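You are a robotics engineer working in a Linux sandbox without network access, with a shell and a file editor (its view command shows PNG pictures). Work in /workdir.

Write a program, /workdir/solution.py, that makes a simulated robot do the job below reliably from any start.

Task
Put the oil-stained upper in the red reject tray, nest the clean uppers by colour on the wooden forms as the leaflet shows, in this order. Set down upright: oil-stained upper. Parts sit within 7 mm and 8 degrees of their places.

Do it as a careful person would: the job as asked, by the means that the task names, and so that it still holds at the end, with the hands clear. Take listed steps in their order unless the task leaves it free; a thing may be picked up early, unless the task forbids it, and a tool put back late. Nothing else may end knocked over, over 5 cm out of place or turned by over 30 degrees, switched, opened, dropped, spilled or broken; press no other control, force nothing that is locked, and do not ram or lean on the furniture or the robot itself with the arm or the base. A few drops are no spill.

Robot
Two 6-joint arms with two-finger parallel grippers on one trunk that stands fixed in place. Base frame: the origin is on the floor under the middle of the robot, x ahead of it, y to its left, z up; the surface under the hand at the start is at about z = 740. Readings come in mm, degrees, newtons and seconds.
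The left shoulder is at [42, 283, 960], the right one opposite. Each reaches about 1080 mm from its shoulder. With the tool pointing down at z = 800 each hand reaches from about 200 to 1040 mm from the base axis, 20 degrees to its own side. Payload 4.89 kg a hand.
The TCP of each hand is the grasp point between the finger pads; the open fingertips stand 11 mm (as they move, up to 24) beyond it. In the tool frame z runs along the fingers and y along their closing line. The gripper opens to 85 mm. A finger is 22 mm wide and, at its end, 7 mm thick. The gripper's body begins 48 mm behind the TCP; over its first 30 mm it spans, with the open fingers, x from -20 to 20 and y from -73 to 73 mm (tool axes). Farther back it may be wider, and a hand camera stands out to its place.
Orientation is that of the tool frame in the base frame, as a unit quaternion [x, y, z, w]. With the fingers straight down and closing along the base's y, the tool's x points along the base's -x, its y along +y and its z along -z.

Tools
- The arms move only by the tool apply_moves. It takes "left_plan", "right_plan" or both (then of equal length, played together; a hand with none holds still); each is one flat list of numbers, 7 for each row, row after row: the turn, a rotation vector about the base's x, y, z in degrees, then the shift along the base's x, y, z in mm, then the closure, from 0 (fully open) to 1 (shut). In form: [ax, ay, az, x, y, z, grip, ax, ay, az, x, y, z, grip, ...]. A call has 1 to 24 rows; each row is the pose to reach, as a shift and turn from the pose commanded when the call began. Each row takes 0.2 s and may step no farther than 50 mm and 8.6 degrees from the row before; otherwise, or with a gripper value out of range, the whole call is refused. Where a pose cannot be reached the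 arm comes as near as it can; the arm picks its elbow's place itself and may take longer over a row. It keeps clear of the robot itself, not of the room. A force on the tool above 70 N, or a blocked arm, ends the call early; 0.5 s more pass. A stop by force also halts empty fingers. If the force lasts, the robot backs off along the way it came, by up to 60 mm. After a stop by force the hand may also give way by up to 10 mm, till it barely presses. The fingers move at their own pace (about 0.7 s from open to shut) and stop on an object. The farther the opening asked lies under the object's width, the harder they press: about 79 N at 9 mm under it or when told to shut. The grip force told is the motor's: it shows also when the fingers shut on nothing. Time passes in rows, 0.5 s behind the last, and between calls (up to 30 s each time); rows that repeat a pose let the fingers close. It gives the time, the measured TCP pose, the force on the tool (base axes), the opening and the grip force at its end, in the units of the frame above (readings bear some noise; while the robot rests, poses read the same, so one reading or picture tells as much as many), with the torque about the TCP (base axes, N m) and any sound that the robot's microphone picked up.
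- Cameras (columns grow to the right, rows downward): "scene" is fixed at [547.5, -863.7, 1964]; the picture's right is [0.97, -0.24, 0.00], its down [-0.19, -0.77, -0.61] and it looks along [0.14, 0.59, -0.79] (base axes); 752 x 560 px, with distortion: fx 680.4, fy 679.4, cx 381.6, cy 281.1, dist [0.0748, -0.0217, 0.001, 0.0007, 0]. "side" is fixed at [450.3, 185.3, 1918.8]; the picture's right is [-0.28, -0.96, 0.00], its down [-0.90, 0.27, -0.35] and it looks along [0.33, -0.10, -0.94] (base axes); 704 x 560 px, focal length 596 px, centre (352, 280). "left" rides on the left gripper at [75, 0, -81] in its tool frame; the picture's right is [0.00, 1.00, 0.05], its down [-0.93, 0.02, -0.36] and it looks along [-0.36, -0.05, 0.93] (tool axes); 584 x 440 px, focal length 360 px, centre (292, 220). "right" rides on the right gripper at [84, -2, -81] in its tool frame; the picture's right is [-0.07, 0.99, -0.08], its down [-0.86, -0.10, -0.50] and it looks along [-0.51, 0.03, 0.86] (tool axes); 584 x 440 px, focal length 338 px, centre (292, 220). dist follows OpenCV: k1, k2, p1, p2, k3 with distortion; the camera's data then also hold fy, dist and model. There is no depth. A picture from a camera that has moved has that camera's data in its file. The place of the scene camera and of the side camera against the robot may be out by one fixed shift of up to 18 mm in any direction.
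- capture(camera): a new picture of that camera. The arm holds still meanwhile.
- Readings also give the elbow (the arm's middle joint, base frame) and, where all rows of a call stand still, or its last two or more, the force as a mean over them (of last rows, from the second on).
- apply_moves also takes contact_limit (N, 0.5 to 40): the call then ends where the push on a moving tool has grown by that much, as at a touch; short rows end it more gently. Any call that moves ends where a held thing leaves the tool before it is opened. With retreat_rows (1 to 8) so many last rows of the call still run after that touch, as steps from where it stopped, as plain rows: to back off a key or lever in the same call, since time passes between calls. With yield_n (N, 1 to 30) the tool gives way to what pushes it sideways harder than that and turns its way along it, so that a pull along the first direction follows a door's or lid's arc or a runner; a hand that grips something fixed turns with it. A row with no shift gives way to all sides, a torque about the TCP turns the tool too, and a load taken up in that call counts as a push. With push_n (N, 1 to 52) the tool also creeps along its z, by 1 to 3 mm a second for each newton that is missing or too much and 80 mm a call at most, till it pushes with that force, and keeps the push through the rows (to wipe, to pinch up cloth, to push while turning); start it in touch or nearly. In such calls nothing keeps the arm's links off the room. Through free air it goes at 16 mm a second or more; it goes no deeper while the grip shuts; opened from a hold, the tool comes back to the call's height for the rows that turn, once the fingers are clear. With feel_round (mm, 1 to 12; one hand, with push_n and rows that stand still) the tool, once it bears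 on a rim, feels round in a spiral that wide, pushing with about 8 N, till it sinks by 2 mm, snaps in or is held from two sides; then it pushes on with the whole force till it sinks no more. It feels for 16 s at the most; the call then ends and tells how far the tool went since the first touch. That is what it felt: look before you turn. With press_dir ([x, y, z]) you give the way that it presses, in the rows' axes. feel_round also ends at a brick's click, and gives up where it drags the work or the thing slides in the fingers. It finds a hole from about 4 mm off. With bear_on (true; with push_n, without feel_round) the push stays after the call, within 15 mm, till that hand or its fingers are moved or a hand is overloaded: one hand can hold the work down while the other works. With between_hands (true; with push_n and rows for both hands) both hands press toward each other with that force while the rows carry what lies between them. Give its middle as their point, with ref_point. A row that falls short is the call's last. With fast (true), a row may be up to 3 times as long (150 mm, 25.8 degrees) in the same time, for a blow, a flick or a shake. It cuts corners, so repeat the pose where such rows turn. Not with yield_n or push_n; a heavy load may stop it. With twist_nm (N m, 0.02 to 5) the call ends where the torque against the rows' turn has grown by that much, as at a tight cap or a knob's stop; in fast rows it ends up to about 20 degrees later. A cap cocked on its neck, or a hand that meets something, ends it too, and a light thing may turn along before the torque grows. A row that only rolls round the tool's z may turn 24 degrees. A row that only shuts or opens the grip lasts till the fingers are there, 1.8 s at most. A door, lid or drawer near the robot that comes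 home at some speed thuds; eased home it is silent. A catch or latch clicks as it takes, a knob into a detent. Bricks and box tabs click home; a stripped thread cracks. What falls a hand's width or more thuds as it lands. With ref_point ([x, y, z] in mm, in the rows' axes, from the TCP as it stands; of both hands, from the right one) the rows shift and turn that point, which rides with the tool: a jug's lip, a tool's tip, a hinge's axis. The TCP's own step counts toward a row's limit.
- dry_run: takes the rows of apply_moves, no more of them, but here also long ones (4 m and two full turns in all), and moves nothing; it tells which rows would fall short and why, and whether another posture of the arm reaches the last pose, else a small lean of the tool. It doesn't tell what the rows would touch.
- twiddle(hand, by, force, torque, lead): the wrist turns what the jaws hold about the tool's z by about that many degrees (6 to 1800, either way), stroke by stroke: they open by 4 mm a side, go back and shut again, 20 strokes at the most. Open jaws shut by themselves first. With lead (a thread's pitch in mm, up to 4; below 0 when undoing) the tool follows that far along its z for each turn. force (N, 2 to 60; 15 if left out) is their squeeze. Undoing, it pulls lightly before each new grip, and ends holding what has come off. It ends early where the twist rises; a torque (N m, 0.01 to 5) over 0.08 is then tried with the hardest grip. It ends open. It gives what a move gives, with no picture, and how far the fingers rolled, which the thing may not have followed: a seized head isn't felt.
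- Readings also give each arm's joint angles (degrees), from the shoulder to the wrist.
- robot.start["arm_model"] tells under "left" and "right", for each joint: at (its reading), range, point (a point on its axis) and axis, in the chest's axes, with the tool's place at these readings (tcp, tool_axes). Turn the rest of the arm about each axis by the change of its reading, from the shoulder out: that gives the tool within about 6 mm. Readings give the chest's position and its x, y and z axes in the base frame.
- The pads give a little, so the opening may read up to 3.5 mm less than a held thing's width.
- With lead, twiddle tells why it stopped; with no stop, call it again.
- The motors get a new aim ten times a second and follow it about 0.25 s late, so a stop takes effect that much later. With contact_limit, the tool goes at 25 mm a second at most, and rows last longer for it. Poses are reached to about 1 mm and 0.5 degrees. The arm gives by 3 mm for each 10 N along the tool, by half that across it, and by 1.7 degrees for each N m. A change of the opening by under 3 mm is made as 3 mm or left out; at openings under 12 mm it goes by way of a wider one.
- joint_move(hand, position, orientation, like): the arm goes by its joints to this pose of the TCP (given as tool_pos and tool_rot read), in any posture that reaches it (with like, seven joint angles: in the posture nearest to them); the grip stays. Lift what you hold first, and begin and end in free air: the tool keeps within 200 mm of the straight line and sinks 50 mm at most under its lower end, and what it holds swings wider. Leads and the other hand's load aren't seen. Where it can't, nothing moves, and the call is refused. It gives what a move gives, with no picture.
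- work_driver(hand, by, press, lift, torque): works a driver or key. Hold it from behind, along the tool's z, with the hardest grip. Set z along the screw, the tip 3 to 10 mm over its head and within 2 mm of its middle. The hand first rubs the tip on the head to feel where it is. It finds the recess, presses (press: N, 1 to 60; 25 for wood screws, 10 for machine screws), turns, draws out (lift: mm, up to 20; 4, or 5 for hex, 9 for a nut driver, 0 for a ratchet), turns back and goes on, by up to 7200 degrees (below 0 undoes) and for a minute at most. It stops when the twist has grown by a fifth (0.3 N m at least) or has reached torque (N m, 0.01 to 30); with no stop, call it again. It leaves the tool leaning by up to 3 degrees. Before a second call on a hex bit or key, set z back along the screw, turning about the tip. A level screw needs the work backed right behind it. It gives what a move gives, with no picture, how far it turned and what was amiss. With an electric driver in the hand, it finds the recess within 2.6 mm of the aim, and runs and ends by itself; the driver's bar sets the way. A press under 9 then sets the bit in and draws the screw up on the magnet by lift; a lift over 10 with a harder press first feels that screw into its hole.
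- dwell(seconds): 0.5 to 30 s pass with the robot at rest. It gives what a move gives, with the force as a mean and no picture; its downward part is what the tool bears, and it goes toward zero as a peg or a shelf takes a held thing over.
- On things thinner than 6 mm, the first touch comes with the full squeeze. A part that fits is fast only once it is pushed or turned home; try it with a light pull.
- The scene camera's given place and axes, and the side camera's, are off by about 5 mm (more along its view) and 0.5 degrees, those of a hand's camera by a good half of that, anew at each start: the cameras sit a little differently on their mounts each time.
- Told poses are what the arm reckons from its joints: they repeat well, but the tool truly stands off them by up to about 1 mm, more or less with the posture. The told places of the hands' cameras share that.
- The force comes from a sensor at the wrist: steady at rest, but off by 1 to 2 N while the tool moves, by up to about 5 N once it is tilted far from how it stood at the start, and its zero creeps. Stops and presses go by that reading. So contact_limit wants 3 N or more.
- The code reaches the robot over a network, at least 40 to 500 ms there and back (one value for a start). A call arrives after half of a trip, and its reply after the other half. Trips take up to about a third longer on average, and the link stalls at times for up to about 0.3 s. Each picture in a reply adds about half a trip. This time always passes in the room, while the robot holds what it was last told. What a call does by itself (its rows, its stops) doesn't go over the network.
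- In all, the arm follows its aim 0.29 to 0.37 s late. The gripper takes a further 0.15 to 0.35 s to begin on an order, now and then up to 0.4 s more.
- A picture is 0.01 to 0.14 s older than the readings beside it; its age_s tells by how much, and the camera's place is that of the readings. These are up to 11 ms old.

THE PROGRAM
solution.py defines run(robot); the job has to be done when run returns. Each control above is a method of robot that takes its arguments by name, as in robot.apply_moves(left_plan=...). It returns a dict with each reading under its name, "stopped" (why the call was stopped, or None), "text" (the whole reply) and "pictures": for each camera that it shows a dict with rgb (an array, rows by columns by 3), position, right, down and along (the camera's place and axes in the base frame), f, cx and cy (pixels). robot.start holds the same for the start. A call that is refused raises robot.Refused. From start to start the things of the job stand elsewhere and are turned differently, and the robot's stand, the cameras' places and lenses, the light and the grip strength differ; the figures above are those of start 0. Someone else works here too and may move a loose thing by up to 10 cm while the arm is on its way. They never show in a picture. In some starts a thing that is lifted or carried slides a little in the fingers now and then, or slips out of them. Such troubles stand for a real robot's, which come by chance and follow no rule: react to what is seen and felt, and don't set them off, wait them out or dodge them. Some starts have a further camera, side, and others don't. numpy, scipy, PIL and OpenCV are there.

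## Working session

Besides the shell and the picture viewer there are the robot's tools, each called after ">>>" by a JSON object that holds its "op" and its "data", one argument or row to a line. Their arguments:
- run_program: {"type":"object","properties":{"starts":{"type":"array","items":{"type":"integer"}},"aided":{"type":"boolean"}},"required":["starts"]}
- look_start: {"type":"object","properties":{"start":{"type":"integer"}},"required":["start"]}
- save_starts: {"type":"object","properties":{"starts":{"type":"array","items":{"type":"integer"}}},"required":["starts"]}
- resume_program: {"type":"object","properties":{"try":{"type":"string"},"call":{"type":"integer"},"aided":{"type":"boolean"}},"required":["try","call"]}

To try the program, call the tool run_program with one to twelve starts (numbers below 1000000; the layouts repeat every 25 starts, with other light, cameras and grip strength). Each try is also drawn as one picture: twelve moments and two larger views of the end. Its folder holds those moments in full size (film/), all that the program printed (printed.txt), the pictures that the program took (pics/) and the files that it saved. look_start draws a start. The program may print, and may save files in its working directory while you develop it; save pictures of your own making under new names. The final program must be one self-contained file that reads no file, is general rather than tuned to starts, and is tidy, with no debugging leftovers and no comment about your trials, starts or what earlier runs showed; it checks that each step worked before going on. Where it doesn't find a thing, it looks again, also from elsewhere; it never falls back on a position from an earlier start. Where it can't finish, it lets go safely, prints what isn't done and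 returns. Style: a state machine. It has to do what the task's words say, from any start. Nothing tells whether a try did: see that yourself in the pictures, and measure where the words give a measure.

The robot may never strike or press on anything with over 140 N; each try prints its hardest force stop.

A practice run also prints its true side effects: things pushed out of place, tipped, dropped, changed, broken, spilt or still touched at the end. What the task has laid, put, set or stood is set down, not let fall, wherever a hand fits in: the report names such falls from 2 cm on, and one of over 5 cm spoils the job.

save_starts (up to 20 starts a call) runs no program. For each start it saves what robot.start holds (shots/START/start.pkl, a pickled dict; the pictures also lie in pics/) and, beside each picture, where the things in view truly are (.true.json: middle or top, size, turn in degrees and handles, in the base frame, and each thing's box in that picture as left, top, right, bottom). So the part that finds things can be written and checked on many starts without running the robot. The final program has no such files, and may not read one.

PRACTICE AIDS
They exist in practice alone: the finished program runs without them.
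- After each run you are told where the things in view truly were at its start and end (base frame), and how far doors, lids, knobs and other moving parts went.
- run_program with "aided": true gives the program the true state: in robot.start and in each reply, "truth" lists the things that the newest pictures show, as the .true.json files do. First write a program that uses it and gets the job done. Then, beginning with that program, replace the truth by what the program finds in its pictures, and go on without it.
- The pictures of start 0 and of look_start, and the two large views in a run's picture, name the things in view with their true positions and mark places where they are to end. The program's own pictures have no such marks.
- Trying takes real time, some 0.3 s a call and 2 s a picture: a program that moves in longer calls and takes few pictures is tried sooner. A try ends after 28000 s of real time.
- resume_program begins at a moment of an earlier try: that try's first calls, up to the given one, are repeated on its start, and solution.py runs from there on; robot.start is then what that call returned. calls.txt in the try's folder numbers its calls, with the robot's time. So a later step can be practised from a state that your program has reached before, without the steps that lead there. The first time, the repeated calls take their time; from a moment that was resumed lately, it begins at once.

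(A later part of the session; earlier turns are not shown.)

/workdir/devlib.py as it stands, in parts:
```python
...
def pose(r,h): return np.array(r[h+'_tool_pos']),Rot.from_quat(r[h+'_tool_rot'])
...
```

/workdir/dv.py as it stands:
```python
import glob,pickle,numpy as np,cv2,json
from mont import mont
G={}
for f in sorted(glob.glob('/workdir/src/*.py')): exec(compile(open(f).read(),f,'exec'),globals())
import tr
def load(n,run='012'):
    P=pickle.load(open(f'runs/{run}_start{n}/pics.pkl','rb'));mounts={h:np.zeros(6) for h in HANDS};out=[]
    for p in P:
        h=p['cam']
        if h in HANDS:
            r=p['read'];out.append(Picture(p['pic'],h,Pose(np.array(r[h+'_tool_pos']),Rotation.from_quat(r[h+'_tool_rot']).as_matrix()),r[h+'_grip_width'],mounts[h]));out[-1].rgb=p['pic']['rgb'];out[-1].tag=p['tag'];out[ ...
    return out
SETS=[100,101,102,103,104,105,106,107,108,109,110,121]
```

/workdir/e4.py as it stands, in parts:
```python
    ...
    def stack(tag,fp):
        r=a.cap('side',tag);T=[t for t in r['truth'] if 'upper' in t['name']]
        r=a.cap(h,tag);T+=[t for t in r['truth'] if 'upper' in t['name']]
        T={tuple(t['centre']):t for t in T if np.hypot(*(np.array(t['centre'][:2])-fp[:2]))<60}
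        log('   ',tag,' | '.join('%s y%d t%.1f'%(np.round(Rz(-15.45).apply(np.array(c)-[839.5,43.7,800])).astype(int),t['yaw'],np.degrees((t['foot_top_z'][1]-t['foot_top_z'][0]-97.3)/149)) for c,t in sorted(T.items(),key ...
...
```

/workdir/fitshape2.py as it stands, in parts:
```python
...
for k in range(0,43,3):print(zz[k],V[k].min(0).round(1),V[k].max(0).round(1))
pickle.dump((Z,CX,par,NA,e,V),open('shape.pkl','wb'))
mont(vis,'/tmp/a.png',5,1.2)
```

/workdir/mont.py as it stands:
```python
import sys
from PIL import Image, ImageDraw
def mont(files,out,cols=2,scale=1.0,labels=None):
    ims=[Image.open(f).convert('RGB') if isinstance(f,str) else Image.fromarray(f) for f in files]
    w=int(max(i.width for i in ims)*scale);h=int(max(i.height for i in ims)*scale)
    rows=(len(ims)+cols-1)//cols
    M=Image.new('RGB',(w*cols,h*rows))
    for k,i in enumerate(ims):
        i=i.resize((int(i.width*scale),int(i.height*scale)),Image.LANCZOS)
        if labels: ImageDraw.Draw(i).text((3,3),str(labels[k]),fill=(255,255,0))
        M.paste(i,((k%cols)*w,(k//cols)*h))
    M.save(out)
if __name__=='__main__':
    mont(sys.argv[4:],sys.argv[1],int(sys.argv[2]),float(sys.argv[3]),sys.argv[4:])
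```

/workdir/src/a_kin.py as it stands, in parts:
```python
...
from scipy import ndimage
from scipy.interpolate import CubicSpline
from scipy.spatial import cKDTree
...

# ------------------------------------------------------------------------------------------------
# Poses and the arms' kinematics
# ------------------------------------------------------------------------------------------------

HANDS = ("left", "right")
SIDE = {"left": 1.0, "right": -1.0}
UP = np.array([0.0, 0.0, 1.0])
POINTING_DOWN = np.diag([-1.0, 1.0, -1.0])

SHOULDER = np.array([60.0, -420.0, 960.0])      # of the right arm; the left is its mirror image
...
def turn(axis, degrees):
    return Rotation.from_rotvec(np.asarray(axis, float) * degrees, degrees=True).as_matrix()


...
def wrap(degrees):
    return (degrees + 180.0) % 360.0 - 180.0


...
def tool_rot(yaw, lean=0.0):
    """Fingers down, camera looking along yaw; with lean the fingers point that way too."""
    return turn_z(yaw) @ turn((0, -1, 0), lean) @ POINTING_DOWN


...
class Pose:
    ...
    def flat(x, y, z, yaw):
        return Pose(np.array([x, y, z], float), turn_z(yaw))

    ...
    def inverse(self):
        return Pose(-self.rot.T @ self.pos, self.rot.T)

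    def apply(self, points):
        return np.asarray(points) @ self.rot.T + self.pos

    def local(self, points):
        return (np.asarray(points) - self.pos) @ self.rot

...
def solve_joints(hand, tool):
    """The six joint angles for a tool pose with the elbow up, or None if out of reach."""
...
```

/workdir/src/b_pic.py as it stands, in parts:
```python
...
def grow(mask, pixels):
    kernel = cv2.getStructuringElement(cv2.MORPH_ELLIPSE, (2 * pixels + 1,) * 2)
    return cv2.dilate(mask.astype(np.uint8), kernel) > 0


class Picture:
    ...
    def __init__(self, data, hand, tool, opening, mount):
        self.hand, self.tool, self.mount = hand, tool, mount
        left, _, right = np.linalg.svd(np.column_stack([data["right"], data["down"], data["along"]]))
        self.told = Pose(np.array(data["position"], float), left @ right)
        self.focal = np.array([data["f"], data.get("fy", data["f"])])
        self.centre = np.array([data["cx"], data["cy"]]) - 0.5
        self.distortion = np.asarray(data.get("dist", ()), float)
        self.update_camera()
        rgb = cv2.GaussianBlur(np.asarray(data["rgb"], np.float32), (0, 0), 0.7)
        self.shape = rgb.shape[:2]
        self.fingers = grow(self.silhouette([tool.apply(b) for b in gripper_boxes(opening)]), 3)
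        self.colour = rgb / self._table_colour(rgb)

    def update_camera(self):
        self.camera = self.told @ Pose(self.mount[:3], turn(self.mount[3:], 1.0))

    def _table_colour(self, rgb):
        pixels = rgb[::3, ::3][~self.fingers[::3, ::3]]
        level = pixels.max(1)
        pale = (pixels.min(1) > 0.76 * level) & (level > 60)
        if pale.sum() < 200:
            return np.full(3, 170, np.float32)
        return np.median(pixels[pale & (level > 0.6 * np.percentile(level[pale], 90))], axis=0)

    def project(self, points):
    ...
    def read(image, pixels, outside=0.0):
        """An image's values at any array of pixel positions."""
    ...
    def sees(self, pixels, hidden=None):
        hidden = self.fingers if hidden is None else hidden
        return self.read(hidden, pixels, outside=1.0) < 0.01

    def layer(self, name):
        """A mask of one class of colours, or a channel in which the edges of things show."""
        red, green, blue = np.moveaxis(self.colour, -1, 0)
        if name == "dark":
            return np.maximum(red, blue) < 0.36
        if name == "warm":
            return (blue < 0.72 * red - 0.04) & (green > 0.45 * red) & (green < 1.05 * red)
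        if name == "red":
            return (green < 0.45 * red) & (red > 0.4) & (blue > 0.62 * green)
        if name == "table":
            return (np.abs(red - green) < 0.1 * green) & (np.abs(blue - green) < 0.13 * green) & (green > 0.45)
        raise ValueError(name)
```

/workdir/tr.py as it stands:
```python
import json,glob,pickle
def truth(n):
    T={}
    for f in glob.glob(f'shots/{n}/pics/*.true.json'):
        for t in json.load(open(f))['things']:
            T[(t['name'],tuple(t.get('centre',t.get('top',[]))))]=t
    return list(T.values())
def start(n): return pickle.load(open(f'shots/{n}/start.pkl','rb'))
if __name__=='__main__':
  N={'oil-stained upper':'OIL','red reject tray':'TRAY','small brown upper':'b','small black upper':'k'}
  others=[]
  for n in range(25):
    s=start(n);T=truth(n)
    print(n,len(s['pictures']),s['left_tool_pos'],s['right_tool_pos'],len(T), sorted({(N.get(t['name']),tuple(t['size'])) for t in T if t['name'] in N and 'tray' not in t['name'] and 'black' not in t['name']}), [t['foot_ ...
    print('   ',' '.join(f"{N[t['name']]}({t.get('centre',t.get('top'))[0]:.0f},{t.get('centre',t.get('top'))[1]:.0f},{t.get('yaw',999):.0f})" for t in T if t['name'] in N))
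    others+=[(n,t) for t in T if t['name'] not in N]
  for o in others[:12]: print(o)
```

View /tmp/a.png

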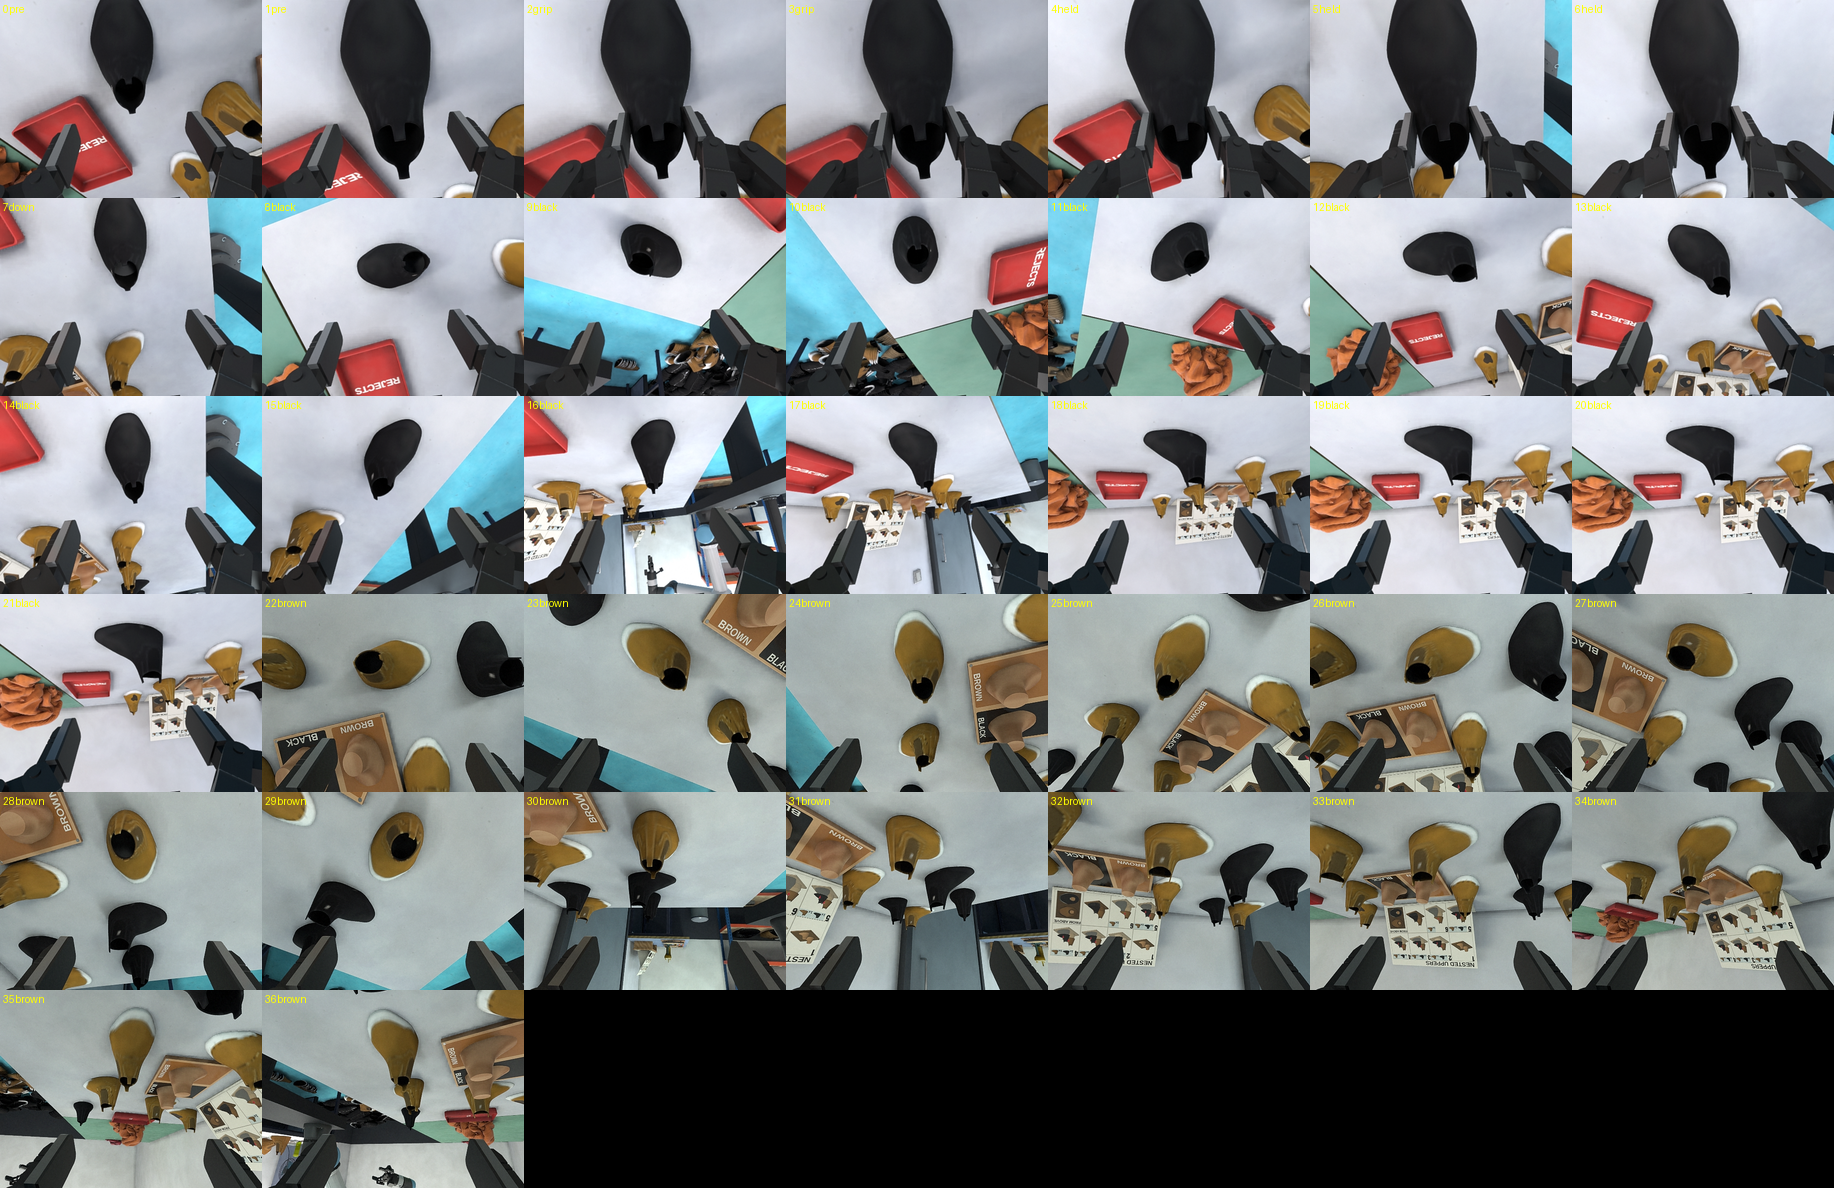

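```bash
cd /workdir && python3 - <<'EOF'
import pickle,numpy as np
Z,CX,par,NA,e,V=pickle.load(open('shape.pkl','rb'))
R=par[:220].reshape(11,20)
rows=''
for z,c,r in zip(Z,CX,R):
    rows+='    ['+', '.join(f'{int(round(v*10)):d}' for v in r)+'],\n'
src='''# ------------------------------------------------------------------------------------------------
# The things and their shapes, at nominal size; each frame lies on the floor of its thing
# ------------------------------------------------------------------------------------------------

# An upper, toe toward +x, as rings from the bottom rim to the neck; the radii start at the toe.
RING_HEIGHTS = (0, 8, 16, 24, 32, 40, 48, 56, 66, 76, 84)
RING_CENTRES = (0, -3.6, -7.2, -11.2, -15.6, -20, -25, -30, -31.4, -32.9, -34)
RING_RADII = 0.1 * np.array([
'''+rows+'''])
RADIUS_AT = RectBivariateSpline(RING_HEIGHTS, np.arange(-360, 720, 18), np.tile(RING_RADII, 3))
CENTRE_AT = CubicSpline(RING_HEIGHTS, RING_CENTRES)
NECK = np.array([-35.5, -1.0, 0.0])
UPPER_HEIGHT = 97.0
NEST_PITCH = 12.0

# The board, toes toward +x, with a form on each side of its x axis.
BOARD_HALF = np.array([91.0, 113.0])
BOARD_TOP = 11.5
FORM_SIDE = 57.5
FORM_SEAT = 5.0
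FORM_TOP = 73.0

TRAY_HALF = np.array([113.5, 71.5])
TRAY_HEIGHT = 30.0
TRAY_FLOOR = 4.0

# The leaflet's stand, its front edge on the y axis and its back toward +x.
LEAFLET_HALF_WIDTH = 195.0
LEAFLET_SLOPE = np.array([0.5, 0.0, 0.866])
LEAFLET_LENGTH = 285.0


def upper_skin(heights, angles):
    heights, angles = np.broadcast_arrays(np.asarray(heights, float), angles)
    radii, cos, sin = RADIUS_AT.ev(heights, angles), np.cos(np.radians(angles)), np.sin(np.radians(angles))
    wave = (-5.5 + 0.8 * cos + 5.8 * cos ** 2) * (heights / 84) ** 5
    return np.stack([CENTRE_AT(heights) + radii * cos, radii * sin, heights + wave], -1)


def upper_slices(toe_band):
    """An upper as convex slices and two tabs, without the lowest toe_band mm at the toe."""
    angles = np.arange(-180, 180, 5.0)
    lowest = toe_band * np.clip(1.6 - np.abs(angles - 5) / 55, 0, 1)
    rings = upper_skin(lowest + (84 - lowest) * np.linspace(0, 1, 22)[:, None], angles)
    tabs = [np.array([(foot + (tip - foot) * share, y + middle, 82 + 14.7 * share)
                      for share in np.linspace(0, 1, 6) for y in (-4, 0, 4)])
            for foot, tip, middle in ((-57.6, -54.6, -1.5), (-12.0, -15.2, 0.0))]
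    return [rings[i:i + 3 - (i == 20)].reshape(-1, 3) for i in range(0, 21, 2)] + tabs


def rectangle(half, height, centre=(0.0, 0.0), corner=1.0):
    """The edge of a level rectangle with round corners, as closely spaced points."""
    bends = [np.column_stack([np.cos(a), np.sin(a)]) for a in np.radians(
        np.linspace(0, 90, 5) + 90 * np.arange(4)[:, None])]
    signs = ((1, 1), (-1, 1), (-1, -1), (1, -1))
    loop = np.vstack([(np.asarray(half) - corner) * sign + corner * bend for sign, bend in zip(signs, bends)])
    loop = np.vstack([loop, loop[:1]])
    run = np.append(0, np.cumsum(np.linalg.norm(np.diff(loop, axis=0), axis=1)))
    steps = np.arange(0, run[-1], 2.5)
    return np.column_stack([np.interp(steps, run, loop[:, 0]) + centre[0],
                            np.interp(steps, run, loop[:, 1]) + centre[1], np.full(len(steps), height)])


def form_slices(side):
    rings = upper_skin(np.linspace(14, 61, 7)[:, None], np.arange(-180, 180, 10.0))
    rings = rings * (0.93, 0.9, 1.0) + (FORM_SEAT - 2, side * FORM_SIDE, BOARD_TOP)
    rings[0, :, 2] = BOARD_TOP
    return [rings[i:i + 2].reshape(-1, 3) for i in range(6)]


WHOLE_UPPER = upper_slices(0.0)
BOARD_SLAB = [np.vstack([rectangle(BOARD_HALF, 0.0), rectangle(BOARD_HALF, BOARD_TOP)])]
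FORMS = form_slices(1) + form_slices(-1)
TRAY_SHELL = [np.vstack([rectangle(TRAY_HALF - 4, 0.0, corner=10), rectangle(TRAY_HALF, TRAY_HEIGHT, corner=12)])]
BODIES = {"black": WHOLE_UPPER, "brown": WHOLE_UPPER, "board": BOARD_SLAB + FORMS, "tray": TRAY_SHELL}
OUTLINES = {"black": WHOLE_UPPER, "brown": upper_slices(10.0), "board": BOARD_SLAB, "tray": TRAY_SHELL}


@dataclass(eq=False)
class Thing:
    kind: str
    pose: Pose
    scale: float
    stained: bool = False

    def place(self, points):
        return self.pose.apply(np.asarray(points) * self.scale)

    def silhouette(self, picture, parts=None):
        return picture.silhouette([self.place(part) for part in parts or BODIES[self.kind]])


'''
open('src/c_shape.py','w').write(src)
s=open('src/a_kin.py').read().replace("import CubicSpline","import CubicSpline, RectBivariateSpline");open('src/a_kin.py','w').write(s)
s=open('src/b_pic.py').read()
s=s.replace('''            return (blue < 0.72 * red - 0.04) & (green > 0.45 * red) & (green < 1.05 * red)''','''            return (blue < 0.72 * red - 0.04) & (green - blue > 0.25 * (red - blue)) & (green < 1.05 * red)''')
s=s.replace('''            return (green < 0.45 * red) & (red > 0.4) & (blue > 0.62 * green)''','''            return (green < 0.6 * red) & (red > 0.4) & (green - blue < 0.25 * (red - blue))''')
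open('src/b_pic.py','w').write(s)
EOF
cat > src/d_fit.py <<'EOF'
# ------------------------------------------------------------------------------------------------
# Fitting shapes to the edges in pictures
# ------------------------------------------------------------------------------------------------

@dataclass
class Edges:
    """Where the edges in one picture lie against the outline of one thing."""
    gaps: np.ndarray        # pixels from the outline to the edge, outward; NaN where there is none
    by_thing: np.ndarray    # the outline's change with the thing's shift, turn and scale
    by_mount: np.ndarray    # the same with the camera's shift and turn

    def weights(self, reach):
        return np.nan_to_num(1 / (1 + (self.gaps / (0.3 * reach)) ** 2))


def outline(thing, picture, hidden):
    """The visible points of a thing's outline, and the outward directions there in the picture."""
    parts = OUTLINES[thing.kind]
    contours = cv2.findContours(thing.silhouette(picture, parts), cv2.RETR_EXTERNAL, cv2.CHAIN_APPROX_NONE)[0]
    contour = max(contours, key=len, default=np.zeros((0, 1, 2)))[:, 0].astype(float)
    if len(contour) < 40:
        return np.zeros((0, 3)), np.zeros((0, 2))
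    along = ndimage.gaussian_filter1d(contour, 3.0, axis=0, mode="wrap", order=1)
    along /= np.linalg.norm(along, axis=1, keepdims=True) + 1e-9
    step = max(3, len(contour) // 130)
    contour, along = contour[::step], along[::step]
    normals = along[:, ::-1] * (-1, 1)
    visible = picture.sees(contour + 4 * normals, hidden) & picture.sees(contour - 2 * normals, hidden)
    contour, along, normals = contour[visible], along[visible], normals[visible]
    points = thing.place(np.vstack(parts))
    pixels = picture.project(points)
    near = cKDTree(pixels).query(contour, 10)[1]
    offsets = pixels[near] - contour[:, None]
    outward = np.einsum("nkd,nd->nk", offsets, normals) - 0.15 * np.abs(np.einsum("nkd,nd->nk", offsets, along))
    return points[near[np.arange(len(near)), outward.argmax(1)]], normals


def find_edges(thing, picture, hidden, reach):
    """Looks up to reach pixels to both sides of the outline for the step from thing to background."""
    points, normals = outline(thing, picture, hidden)
    if len(points) < 6:
        return None
    pixels = picture.project(points)
    steps = np.arange(-reach - 2, reach + 2.1, 0.5)
    lines = pixels[:, None] + steps[:, None] * normals[:, None]
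    levels = picture.read(picture.blue, lines, outside=np.nan)
    rises = np.nan_to_num((levels[:, 6:] - levels[:, :-6]) * (levels[:, :-6] < 0.55))
    rises = ndimage.gaussian_filter1d(rises, 1.0, axis=1) * picture.sees(lines[:, 3:-3], hidden)
    steps = steps[3:-3]
    best = (np.minimum(rises, 0.4) + 0.3 * rises - 0.12 * np.abs(steps) / reach).argmax(1)
    best = np.clip(best, 1, len(steps) - 2)
    before, peak, after = (rises[np.arange(len(best)), best + i] for i in (-1, 0, 1))
    gaps = steps[best] + np.clip(0.25 * (after - before) / np.maximum(2 * peak - before - after, 1e-4), -0.5, 0.5)
    gaps[(peak < 0.12) | (np.abs(gaps) > reach)] = np.nan
    slopes = np.stack([((picture.project(points + 0.1 * axis) - pixels) * normals).sum(1) * 10
                       for axis in np.eye(3)], 1)
    arms, camera = points - thing.pose.pos, picture.camera
    by_thing = np.column_stack([slopes, np.radians(np.cross(arms, slopes)), (slopes * arms).sum(1) / thing.scale])
    by_mount = -np.hstack([slopes @ camera.rot, np.radians(np.cross(points - camera.pos, slopes)) @ camera.rot])
    return Edges(gaps, by_thing, by_mount)


def hidden_by(picture, things):
    mask = picture.silhouette([thing.place(part) for thing in things for part in BODIES[thing.kind]])
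    return (grow(mask, 2) | picture.fingers).astype(np.float32)


def nudge(thing, change):
    thing.pose = Pose(thing.pose.pos + change[:3], turn(change[3:6], 1.0) @ thing.pose.rot)
    thing.scale += change[6]


@dataclass
class Match:
    """How well a fitted outline lies on edges: the share that does, of so many points in view."""
    share: float
    points: int


STANDING = (300, 300, 0.01, 0.01, 0.01, 300, 1e-5)
WIDE, NEAR, CLOSE = (16, 16, 12, 8, 8, 5, 3), (8, 8, 5, 3), (4, 3)


def fit(thing, pictures, masks, freedom=STANDING, reaches=WIDE):
    """Moves a thing onto its edges. freedom tells how far its shift, turn and scale may be off."""
    stiffness = np.diag(1 / np.square(np.asarray(freedom, float)))
    moved, found = np.zeros(7), []
    for reach in reaches:
        found = [find_edges(thing, picture, mask, reach) for picture, mask in zip(pictures, masks)]
        found = [edges for edges in found if edges]
        matrix, pull = stiffness + np.diag([0.05] * 6 + [500]), -stiffness @ moved
        for edges in found:
            weighted = 0.25 * edges.by_thing.T * edges.weights(reach)
            matrix, pull = matrix + weighted @ edges.by_thing, pull + weighted @ np.nan_to_num(edges.gaps)
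        change = np.linalg.solve(matrix, pull)
        nudge(thing, change)
        moved += change
    gaps = np.concatenate([np.abs(edges.gaps) for edges in found] + [[]])
    return Match(float(np.mean(gaps < 2.0)) if len(gaps) else 0.0, len(gaps))


def calibrate(things, pictures, mounts):
    """Fits all standing things at once, with the table's height and the cameras' mounts.

    The clean uppers share one size. Returns the table's height.
    """
    count = 14 + 4 * len(things)
    for reach in (8, 6, 4, 3, 3):
        matrix = np.diag([1e-3, 1.0] + [1 / 3.0 ** 2] * 3 + [1 / 0.3 ** 2] * 3 + [1 / 3.0 ** 2] * 3
                         + [1 / 0.3 ** 2] * 3 + [0.01, 0.01, 0.01, 100.0] * len(things))
        pull = np.zeros(count)
        pull[2:14] = -np.diag(matrix)[2:14] * np.concatenate([mounts[hand] for hand in HANDS])
        columns = []
        for index, thing in enumerate(things):
            own = 14 + 4 * index
            shared = thing.kind in ("black", "brown") and not thing.stained
            columns.append([own, own + 1, 0, own + 2, 1 if shared else own + 3])
        for picture in pictures:
            masks = [grow(thing.silhouette(picture), 2) for thing in things]
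            cover = np.sum(masks, axis=0) + picture.fingers
            first = 2 + 6 * HANDS.index(picture.hand)
            for thing, mask, own in zip(things, masks, columns):
                edges = mask.any() and find_edges(thing, picture, (cover > mask).astype(np.float32), reach)
                if edges:
                    rows = np.hstack([edges.by_thing[:, [0, 1, 2, 5, 6]], edges.by_mount])
                    weighted, where = 0.1 * rows.T * edges.weights(reach), own + list(range(first, first + 6))
                    matrix[np.ix_(where, where)] += weighted @ rows
                    pull[where] += weighted @ np.nan_to_num(edges.gaps)
        change = np.linalg.solve(matrix, pull)
        for thing, own in zip(things, columns):
            nudge(thing, np.insert(change[own], 3, (0, 0)))
        for index, hand in enumerate(HANDS):
            mounts[hand] += change[2 + 6 * index:8 + 6 * index]
        for picture in pictures:
            picture.update_camera()
    return things[0].pose.pos[2]


EOF
python3 - <<'EOF'
import re
s=open('/workdir/src/b_pic.py').read()
s=s.replace("        self.colour = rgb / self._table_colour(rgb)\n","        self.colour = rgb / self._table_colour(rgb)\n        self.blue = np.ascontiguousarray(self.colour[..., 2])\n")
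s=s.replace('"""A mask of one class of colours, or a channel in which the edges of things show."""','"""The mask of one class of colours."""')
open('/workdir/src/b_pic.py','w').write(s)
EOF
cat >> dv.py <<'EOF'
def true_things(T):
    out=[]
    for t in T:
        if 'upper' in t['name']:
            out.append(Thing('black' if 'black' in t['name'] else 'brown',Pose.flat(*t['centre'][:2],t['foot_top_z'][0],t['yaw']),t['size'][0]/149,'oil' in t['name']))
    return out
def draw(p,things,rgb=None):
    im=np.array(p.rgb if rgb is None else rgb).copy()
    for t in things:
        for parts,col in((BODIES[t.kind],(0,200,255)),(OUTLINES[t.kind],(255,0,255) if t.stained else (0,255,0))):
            cv2.drawContours(im,cv2.findContours(t.silhouette(p,parts),cv2.RETR_EXTERNAL,cv2.CHAIN_APPROX_NONE)[0],-1,col,1)
    return im
np.set_printoptions(linewidth=200,suppress=True,precision=2)
EOF
cat > t1.py <<'EOF'
from dv import *
import time
P=load(0,'004')[22:]
things=true_things(tr.truth(0));b=things[[i for i,t in enumerate(things) if abs(t.pose.pos[0]-627)<2][0]]
M={'left':P[0].mount,'right':np.zeros(6)}
t0=time.time();z=calibrate(things,P,M);print(z,M,time.time()-t0)
for t,u in zip(things,true_things(tr.truth(0))):print(t.kind,t.pose.pos-u.pose.pos,round(wrap(t.pose.yaw-u.pose.yaw),1),round(t.scale/u.scale,3))
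# unwrap
H,A=np.meshgrid(np.arange(84,-.1,-.25),np.arange(-180,180,.25),indexing='ij');X=upper_skin(H,A)
N=np.cross(np.gradient(X,axis=0),np.gradient(X,axis=1));N/=np.linalg.norm(N,axis=2,keepdims=True)
acc=0;W=0
for p in P[:9]:
    Xw=b.place(X);d=p.camera.pos-Xw;d/=np.linalg.norm(d,axis=2,keepdims=True);w=np.clip(((N@b.pose.rot.T)*d).sum(2),0,1)**6
    u=p.project(Xw);w=w*p.sees(u);acc=acc+w[...,None]*p.read(p.colour,u);W=W+w
im=np.clip(acc/(W[...,None]+1e-9)*200,0,255).astype(np.uint8)
for a in range(-180,180,30):cv2.line(im,((a+180)*4,0),((a+180)*4,20),(255,0,0));cv2.putText(im,str(a),((a+180)*4,35),0,.5,(255,0,0))
cv2.imwrite('/tmp/b.png',im[...,::-1])
bl=(acc/(W[...,None]+1e-9))[...,2]
print([(a,float(H[:,0][np.where(bl[200:,(a+180)*4]>.6)[0][:1]+200].sum())) for a in range(-110,115,10)])
mont([draw(p,things) for p in P[:6]],'/tmp/a.png',3,1)
EOF
python3 t1.py
```

```text
740.5301804240896 {'left': array([ 0.77, -0.13,  3.4 ,  0.05, -0.26,  0.14]), 'right': array([0., 0., 0., 0., 0., 0.])} 1.8272039890289307
brown [ 8.88 -4.06  0.53] -4.7 1.011
brown [ 0.79 -2.01  0.53] 0.8 1.013
brown [3.74 2.   0.53] 0.0 1.013
brown [ 2.82 -3.59  0.53] 0.2 1.013
brown [ 1.06 -0.09  0.53] -0.2 1.013
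brown [5.46 5.52 0.53] 4.9 1.013
black [3.67 3.58 0.53] 0.6 1.013
black [0.36 3.99 0.53] 0.5 1.013
black [-0.09  2.57  0.53] 0.2 1.013
black [-4.03  7.38  0.53] 1.4 1.013
[(-110, 0.0), (-100, 0.0), (-90, 0.0), (-80, 0.0), (-70, 0.0), (-60, 3.5), (-50, 6.25), (-40, 7.25), (-30, 8.75), (-20, 9.75), (-10, 10.25), (0, 11.25), (10, 10.5), (20, 9.75), (30, 9.75), (40, 10.0), (50, 8.75), (60, 6.0), (70, 4.25), (80, 3.75), (90, 0.0), (100, 0.0), (110, 0.0)]
```

View /tmp/a.png

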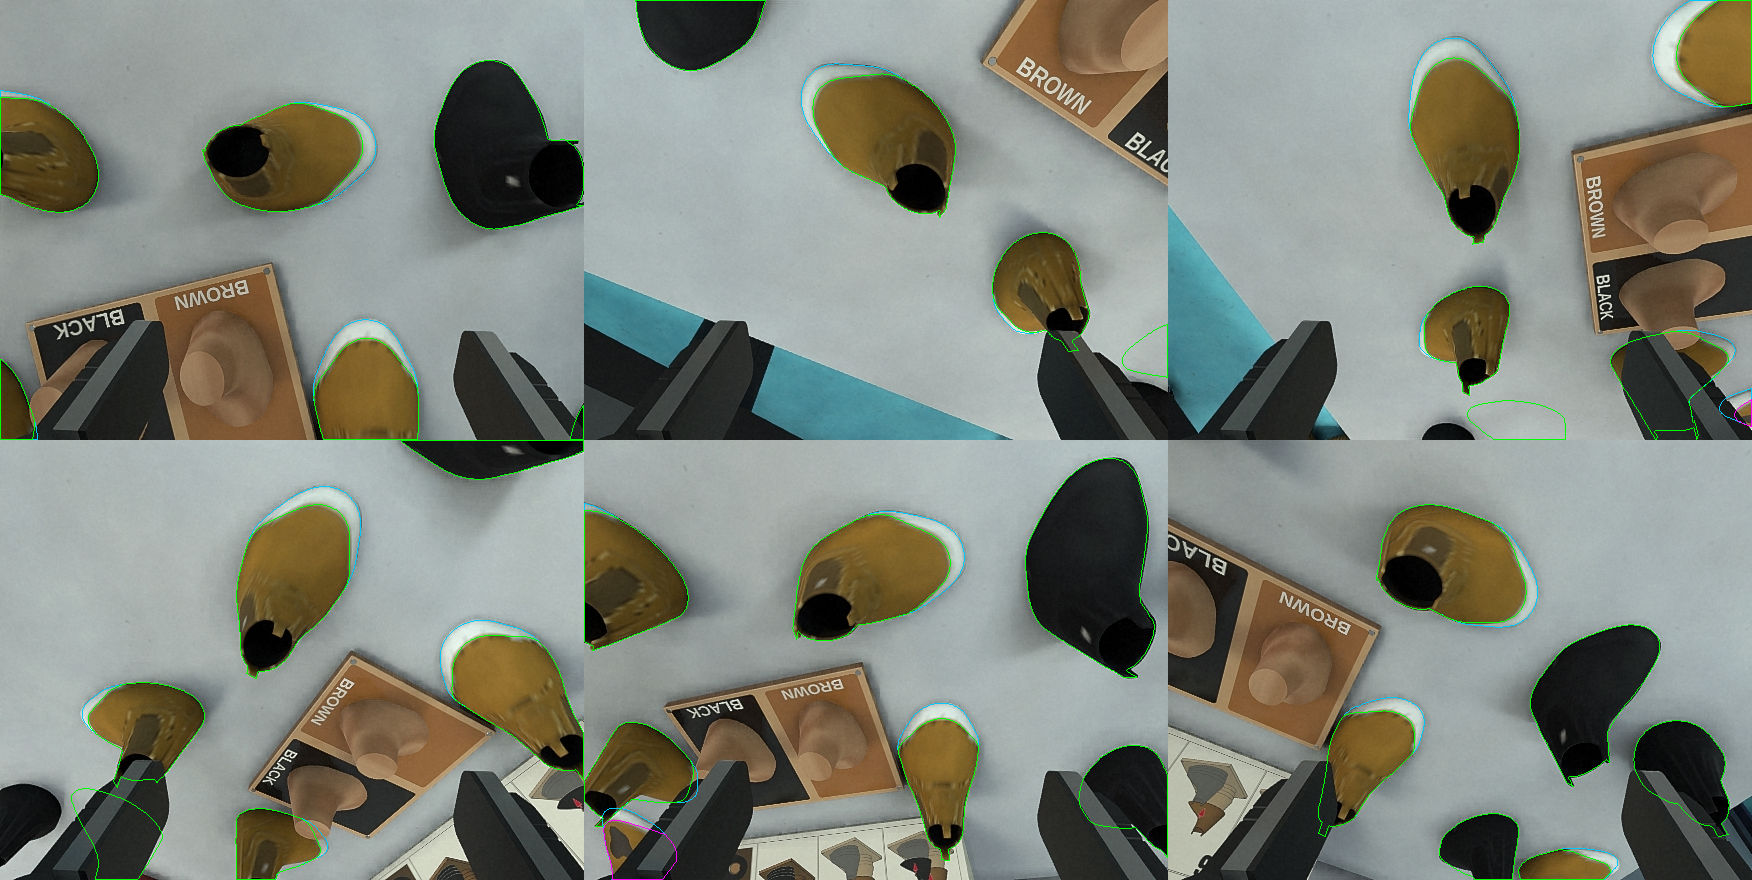

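View /tmp/b.png

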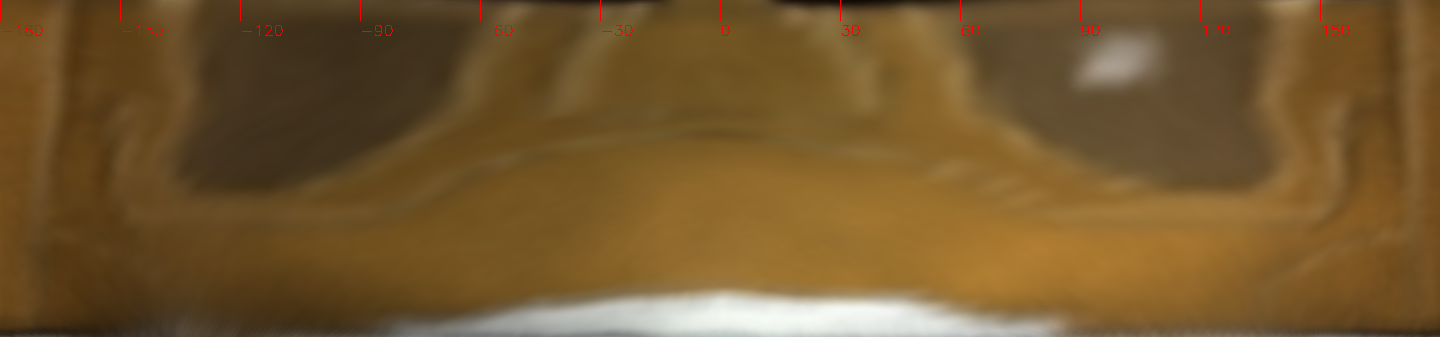

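```bash
cd /workdir && python3 - <<'EOF'
s=open('src/c_shape.py').read()
s=s.replace("lowest = toe_band * np.clip(1.6 - np.abs(angles - 5) / 55, 0, 1)","lowest = toe_band * np.clip(1 - ((angles - 3) / 85) ** 2, 0, 1)").replace("upper_slices(10.0)","upper_slices(10.8)")
open('src/c_shape.py','w').write(s)
EOF
cat > t2.py <<'EOF'
from dv import *
import sys
xs,ys=np.arange(1260,330,-2.),np.arange(780,-840,-2.)
X,Y=np.meshgrid(xs,ys,indexing='ij');ims=[]
for n in SETS:
    P=load(n);z=true_things(P[0].truth)[0].pose.pos[2]
    W=np.stack([X,Y,X*0+z+11],-1);C=[]
    for p in P:
        u=p.project(W);c=p.read(p.colour,u);c[~p.sees(u)]=np.nan;C.append(c)
    C=np.array(C);im=np.nan_to_num(np.nanmedian(C,0))
    ims.append(np.clip(im*190,0,255).astype(np.uint8))
mont(ims,'/tmp/a.png',3,.8,SETS)
EOF
python3 t2.py 2>/dev/null
```

```text
(no output)
```

View /tmp/a.png

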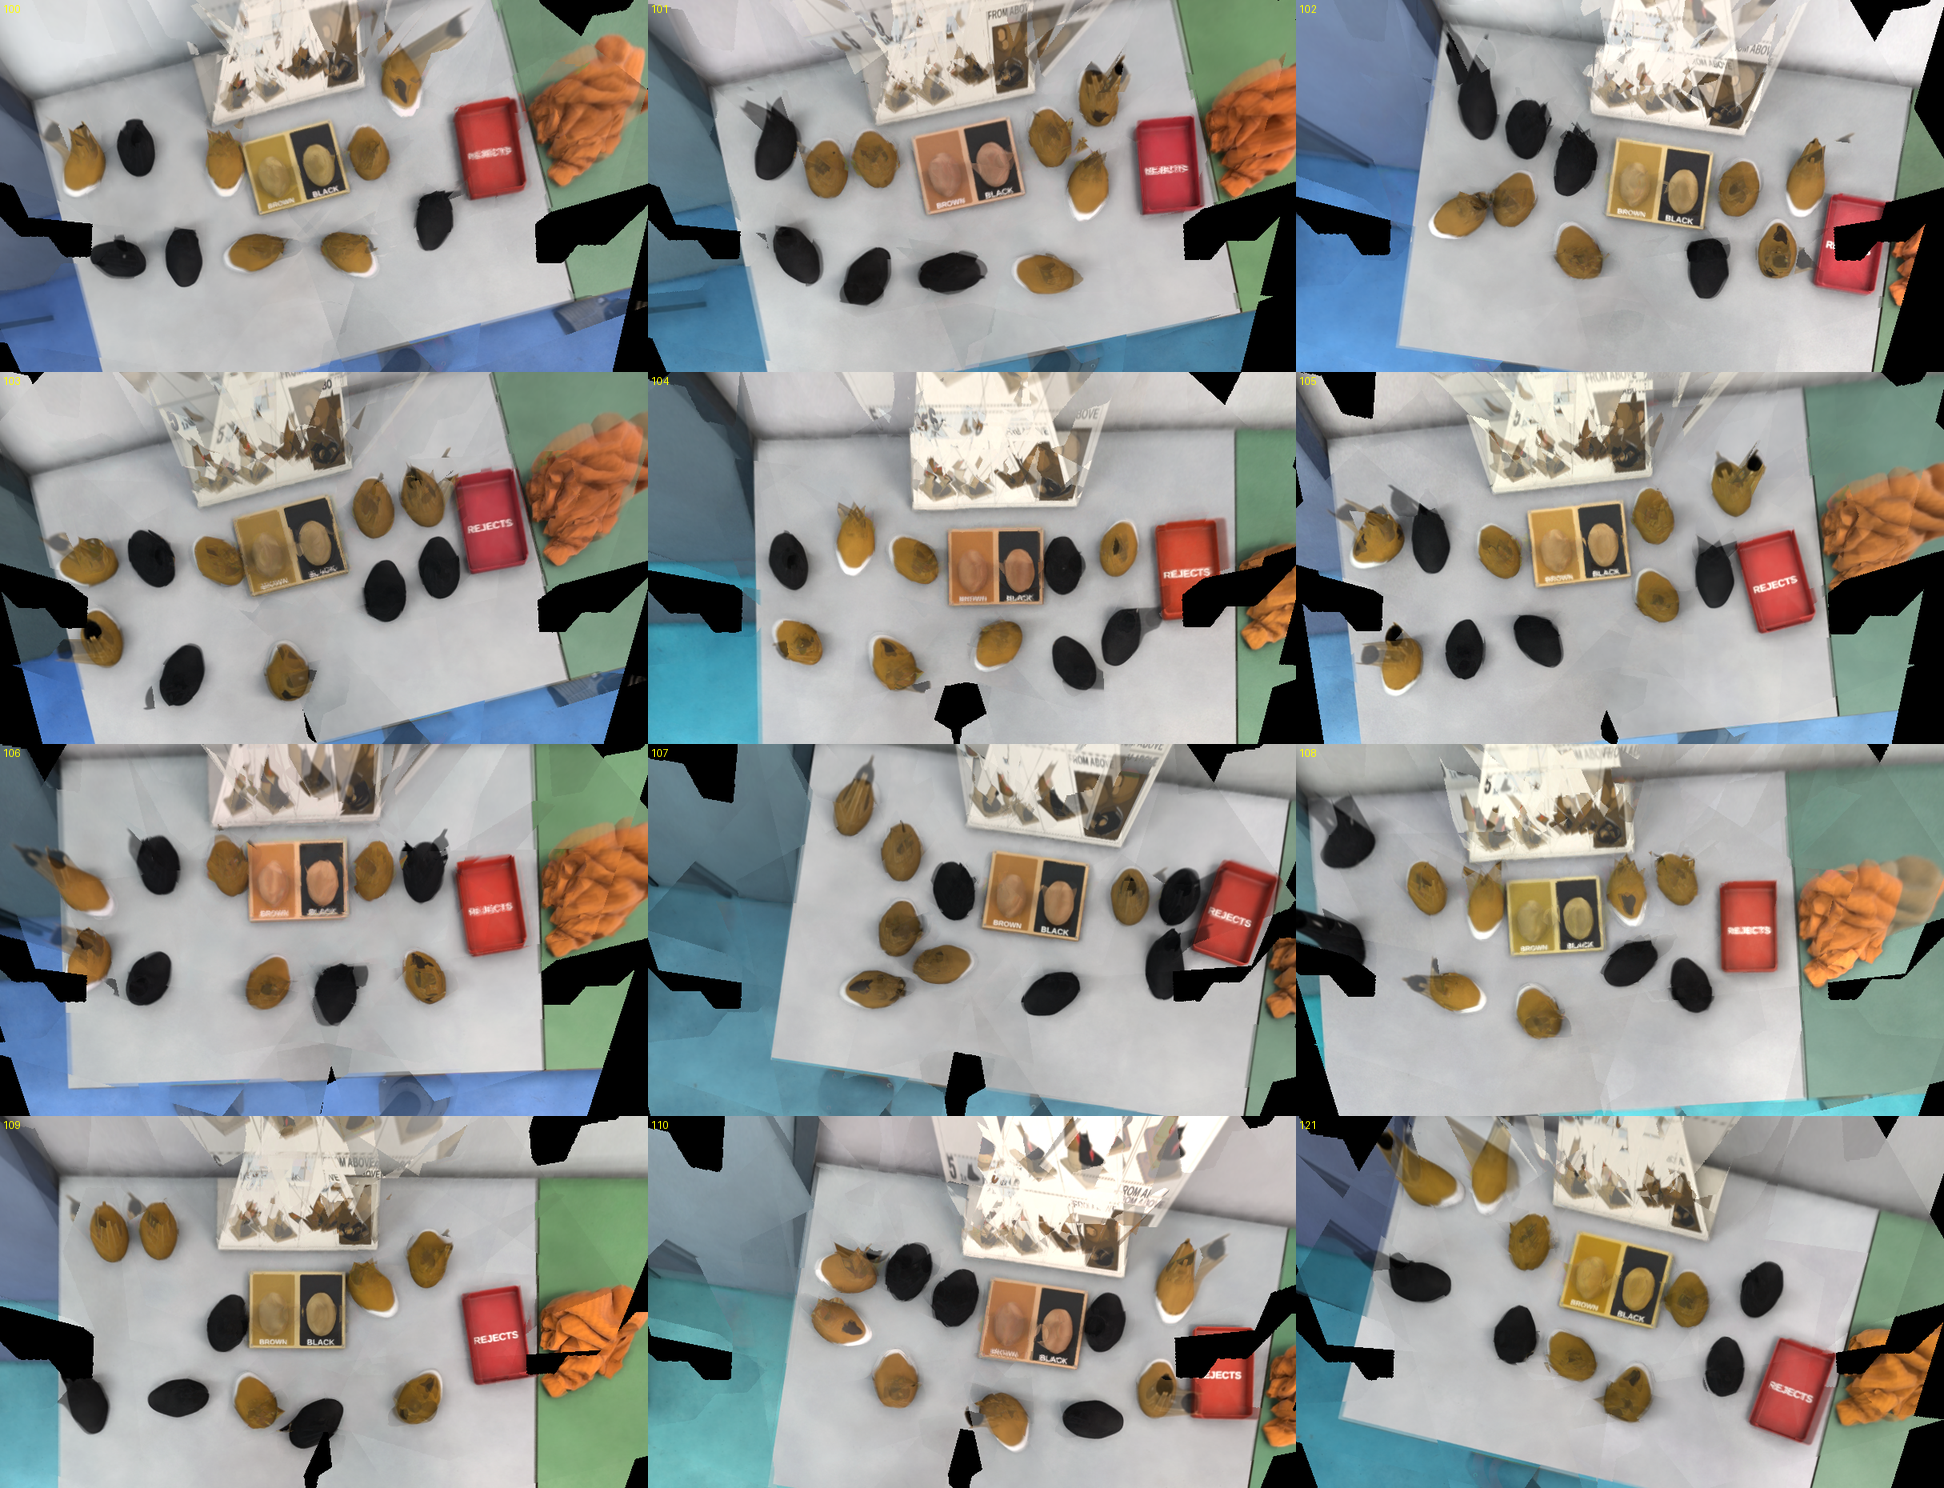

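```bash
cd /workdir && cat > t3.py <<'EOF'
from dv import *
import copy
cams=[]
for n in SETS:
    P=load(n)
    for p in (P[0],P[5]):
        rel=p.tool.inverse()@p.told;cams.append((p,rel));print(p.hand,rel.pos,rel.rot[:,2],p.focal,p.distortion,p.shape)
cams=[c for c in cams]
X,Y=np.meshgrid(np.arange(400,1200,30.),np.arange(-120,790,30.),indexing='ij')
def cover(v,cam):
    p,rel=cam;s=SIDE[p.hand];T=Pose(np.array([v[0],v[1]*s,v[2]]),tool_rot(v[3]*s,v[4]));p.camera=T@rel;out=[]
    for z in(740,830):
        W=np.stack([X,Y*s,X*0+z],-1);out.append(p.sees(p.project(W))&(np.linalg.norm(W-p.camera.pos,axis=-1)<760)&(p.camera.local(W)[...,2]>50))
    return out[0]&out[1]
import itertools
C=[];V=[]
sel=cams[:12]
for v in itertools.product((400,500,600,700,780),(130,250,380,500,620),(1100,1180),(-70,-35,0,35,70),(0,15,30)):
    j=solve_joints('left',Pose(np.array(v[:3],float),tool_rot(v[3],v[4])))
    if j is None or j[2]<25 or j[2]>140 or abs(j[5])>120:continue
    V.append(v);C.append(np.array([cover(v,c) for c in sel]))
C=np.array(C);print(len(V))
wt=np.where(Y<0,.3,1)*np.where((X>1100)&(Y>560),.3,1)
def val(S):return (np.array([0,1,2,2.6,2.8,2.9,3,3,3])[S]*wt).mean()
for K in(5,6):
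  ch=[]
  for k in range(K):ch.append(max(range(len(V)),key=lambda i:val(C[ch].sum(0)+C[i])))
  for it in range(3):
    for k in range(K):
        o=C[ch[:k]+ch[k+1:]].sum(0);ch[k]=max(range(len(V)),key=lambda i:val(o+C[i]))
  print([V[i] for i in ch],val(C[ch].sum(0)))
  S=C[ch].sum(0).min(0)
  for r in S[::-1,::-1]:print(''.join(map(str,r)))
EOF
python3 t3.py
```

```text
left [ 82.05   1.56 -82.3 ] [-0.5  -0.02  0.87] [311.4 311.4] [] (440, 584)
right [ 79.86   1.79 -85.98] [-0.45 -0.03  0.89] [369.1 369.1] [] (440, 584)
left [ 80.65   1.36 -84.22] [-0.45 -0.02  0.89] [316.1 316.1] [] (440, 584)
right [ 80.78   1.55 -84.93] [-0.47  0.05  0.88] [350. 350.] [] (440, 584)
left [ 80.36   4.39 -79.62] [-0.46  0.02  0.89] [324.7 324.7] [] (440, 584)
right [ 80.25   3.21 -85.54] [-0.41  0.06  0.91] [352.2 352.2] [] (440, 584)
left [ 85.34  -3.94 -85.3 ] [-0.49 -0.03  0.87] [380.1 380.1] [] (440, 584)
right [ 80.82   3.49 -82.29] [-0.48  0.03  0.88] [328.5 328.5] [] (440, 584)
left [ 78.03   3.87 -83.18] [-0.47  0.06  0.88] [350.6 350.6] [] (440, 584)
right [ 80.53  -2.16 -81.02] [-0.46 -0.03  0.89] [377.8 377.8] [] (440, 584)
left [ 81.65  -3.42 -84.07] [-0.39 -0.03  0.92] [365.9 365.9] [] (440, 584)
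right [ 81.27   0.09 -85.19] [-0.46  0.04  0.88] [355.6 355.6] [] (440, 584)
left [ 80.66  -2.2  -82.08] [-0.41 -0.03  0.91] [342.1 342.1] [] (440, 584)
right [ 78.39   4.84 -82.5 ] [-0.5  -0.01  0.87] [390.7 390.7] [] (440, 584)
left [ 77.77   1.67 -84.04] [-0.35  0.04  0.94] [345.8 345.8] [] (440, 584)
right [ 83.1   -5.83 -84.84] [-0.42 -0.05  0.91] [366.1 366.1] [] (440, 584)
left [ 82.71  -5.78 -82.48] [-0.51 -0.03  0.86] [377.4 377.4] [] (440, 584)
right [ 79.91  -3.52 -80.78] [-0.39 -0.01  0.92] [323.2 323.2] [] (440, 584)
left [ 74.98   3.77 -80.61] [-0.49  0.01  0.87] [316.6 316.6] [] (440, 584)
right [ 80.15  -6.15 -84.56] [-0.36 -0.06  0.93] [359.2 359.2] [] (440, 584)
left [ 76.94  -4.66 -82.37] [-0.36  0.04  0.93] [336.8 336.8] [] (440, 584)
right [ 76.53  -5.88 -80.64] [-0.45 -0.05  0.89] [349.4 349.4] [] (440, 584)
left [ 80.2    3.81 -85.42] [-0.4   0.01  0.92] [354.6 354.6] [] (440, 584)
right [ 81.52   4.21 -80.66] [-0.4   0.06  0.91] [316.8 316.8] [] (440, 584)
721
[(780, 380, 1180, 0, 15), (600, 380, 1180, 0, 0), (500, 380, 1180, 0, 0), (780, 380, 1180, 0, 15), (400, 380, 1180, 0, 15)] 1.8488032656312228
0000000222222222222200000000000
0002000222222222222200002000000
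0022222222222222222222222200000
0222222222222222222222222220000
2222222222223333222222222220000
0222222233333333333322222220000
0222222233333333333322222200000
0022222233333333333222222200000
0022222234444444444222222000000
0002222244444444444322222000000
0002222244444444444222220000000
0111222245555555555222221110000
0111322355555555555322211100000
0011111233333333333222211100000
0112212233333333333222222110000
0133322233333333333222233210000
1123333333333333333333333210000
0123333333333333333333333210000
0123333333333333333333332110000
0012333333333333333333332100000
0012333333333333333333322000000
0002333333333333333333321000000
0001223333333333333333320000000
0000222222222222222222220000000
0000222222222222222222200000000
0000011111222222222222200000000
0000000000000000000000000000000
[(700, 380, 1180, 70, 15), (700, 130, 1180, 70, 0), (500, 380, 1180, 0, 0), (780, 380, 1180, 0, 15), (400, 380, 1180, 0, 15), (780, 380, 1180, 0, 15)] 2.0434249303066507
0000000222222222222200000000000
0002000333222222223200002000000
0022223333322222223322222200000
0222223333332222223332222220000
2222233333333222223333222220000
0232233333333322223333332220000
0233333333443332222333333200000
0133333334444333223333333300000
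1133333335555555334333333110000
1113333355555555444433333111000
1113333355555554444333331111000
1111333356666665555333331110000
1111333566666665555433311110000
1111111344444433333222211110000
1212212344444433333222222110000
1233322344444333333222233310000
2233333444444333333333333210000
1233333444444333333333333210000
1233333333333333333333333110000
1123333333332233333333332100000
1123333333322333333333332000000
1113333333322333333333321000000
1112333333333333333333320000000
1111333333333333333333220000000
1111333333333333333333200000000
1111111122333333333333200000000
0000000000000000000000000000000
```

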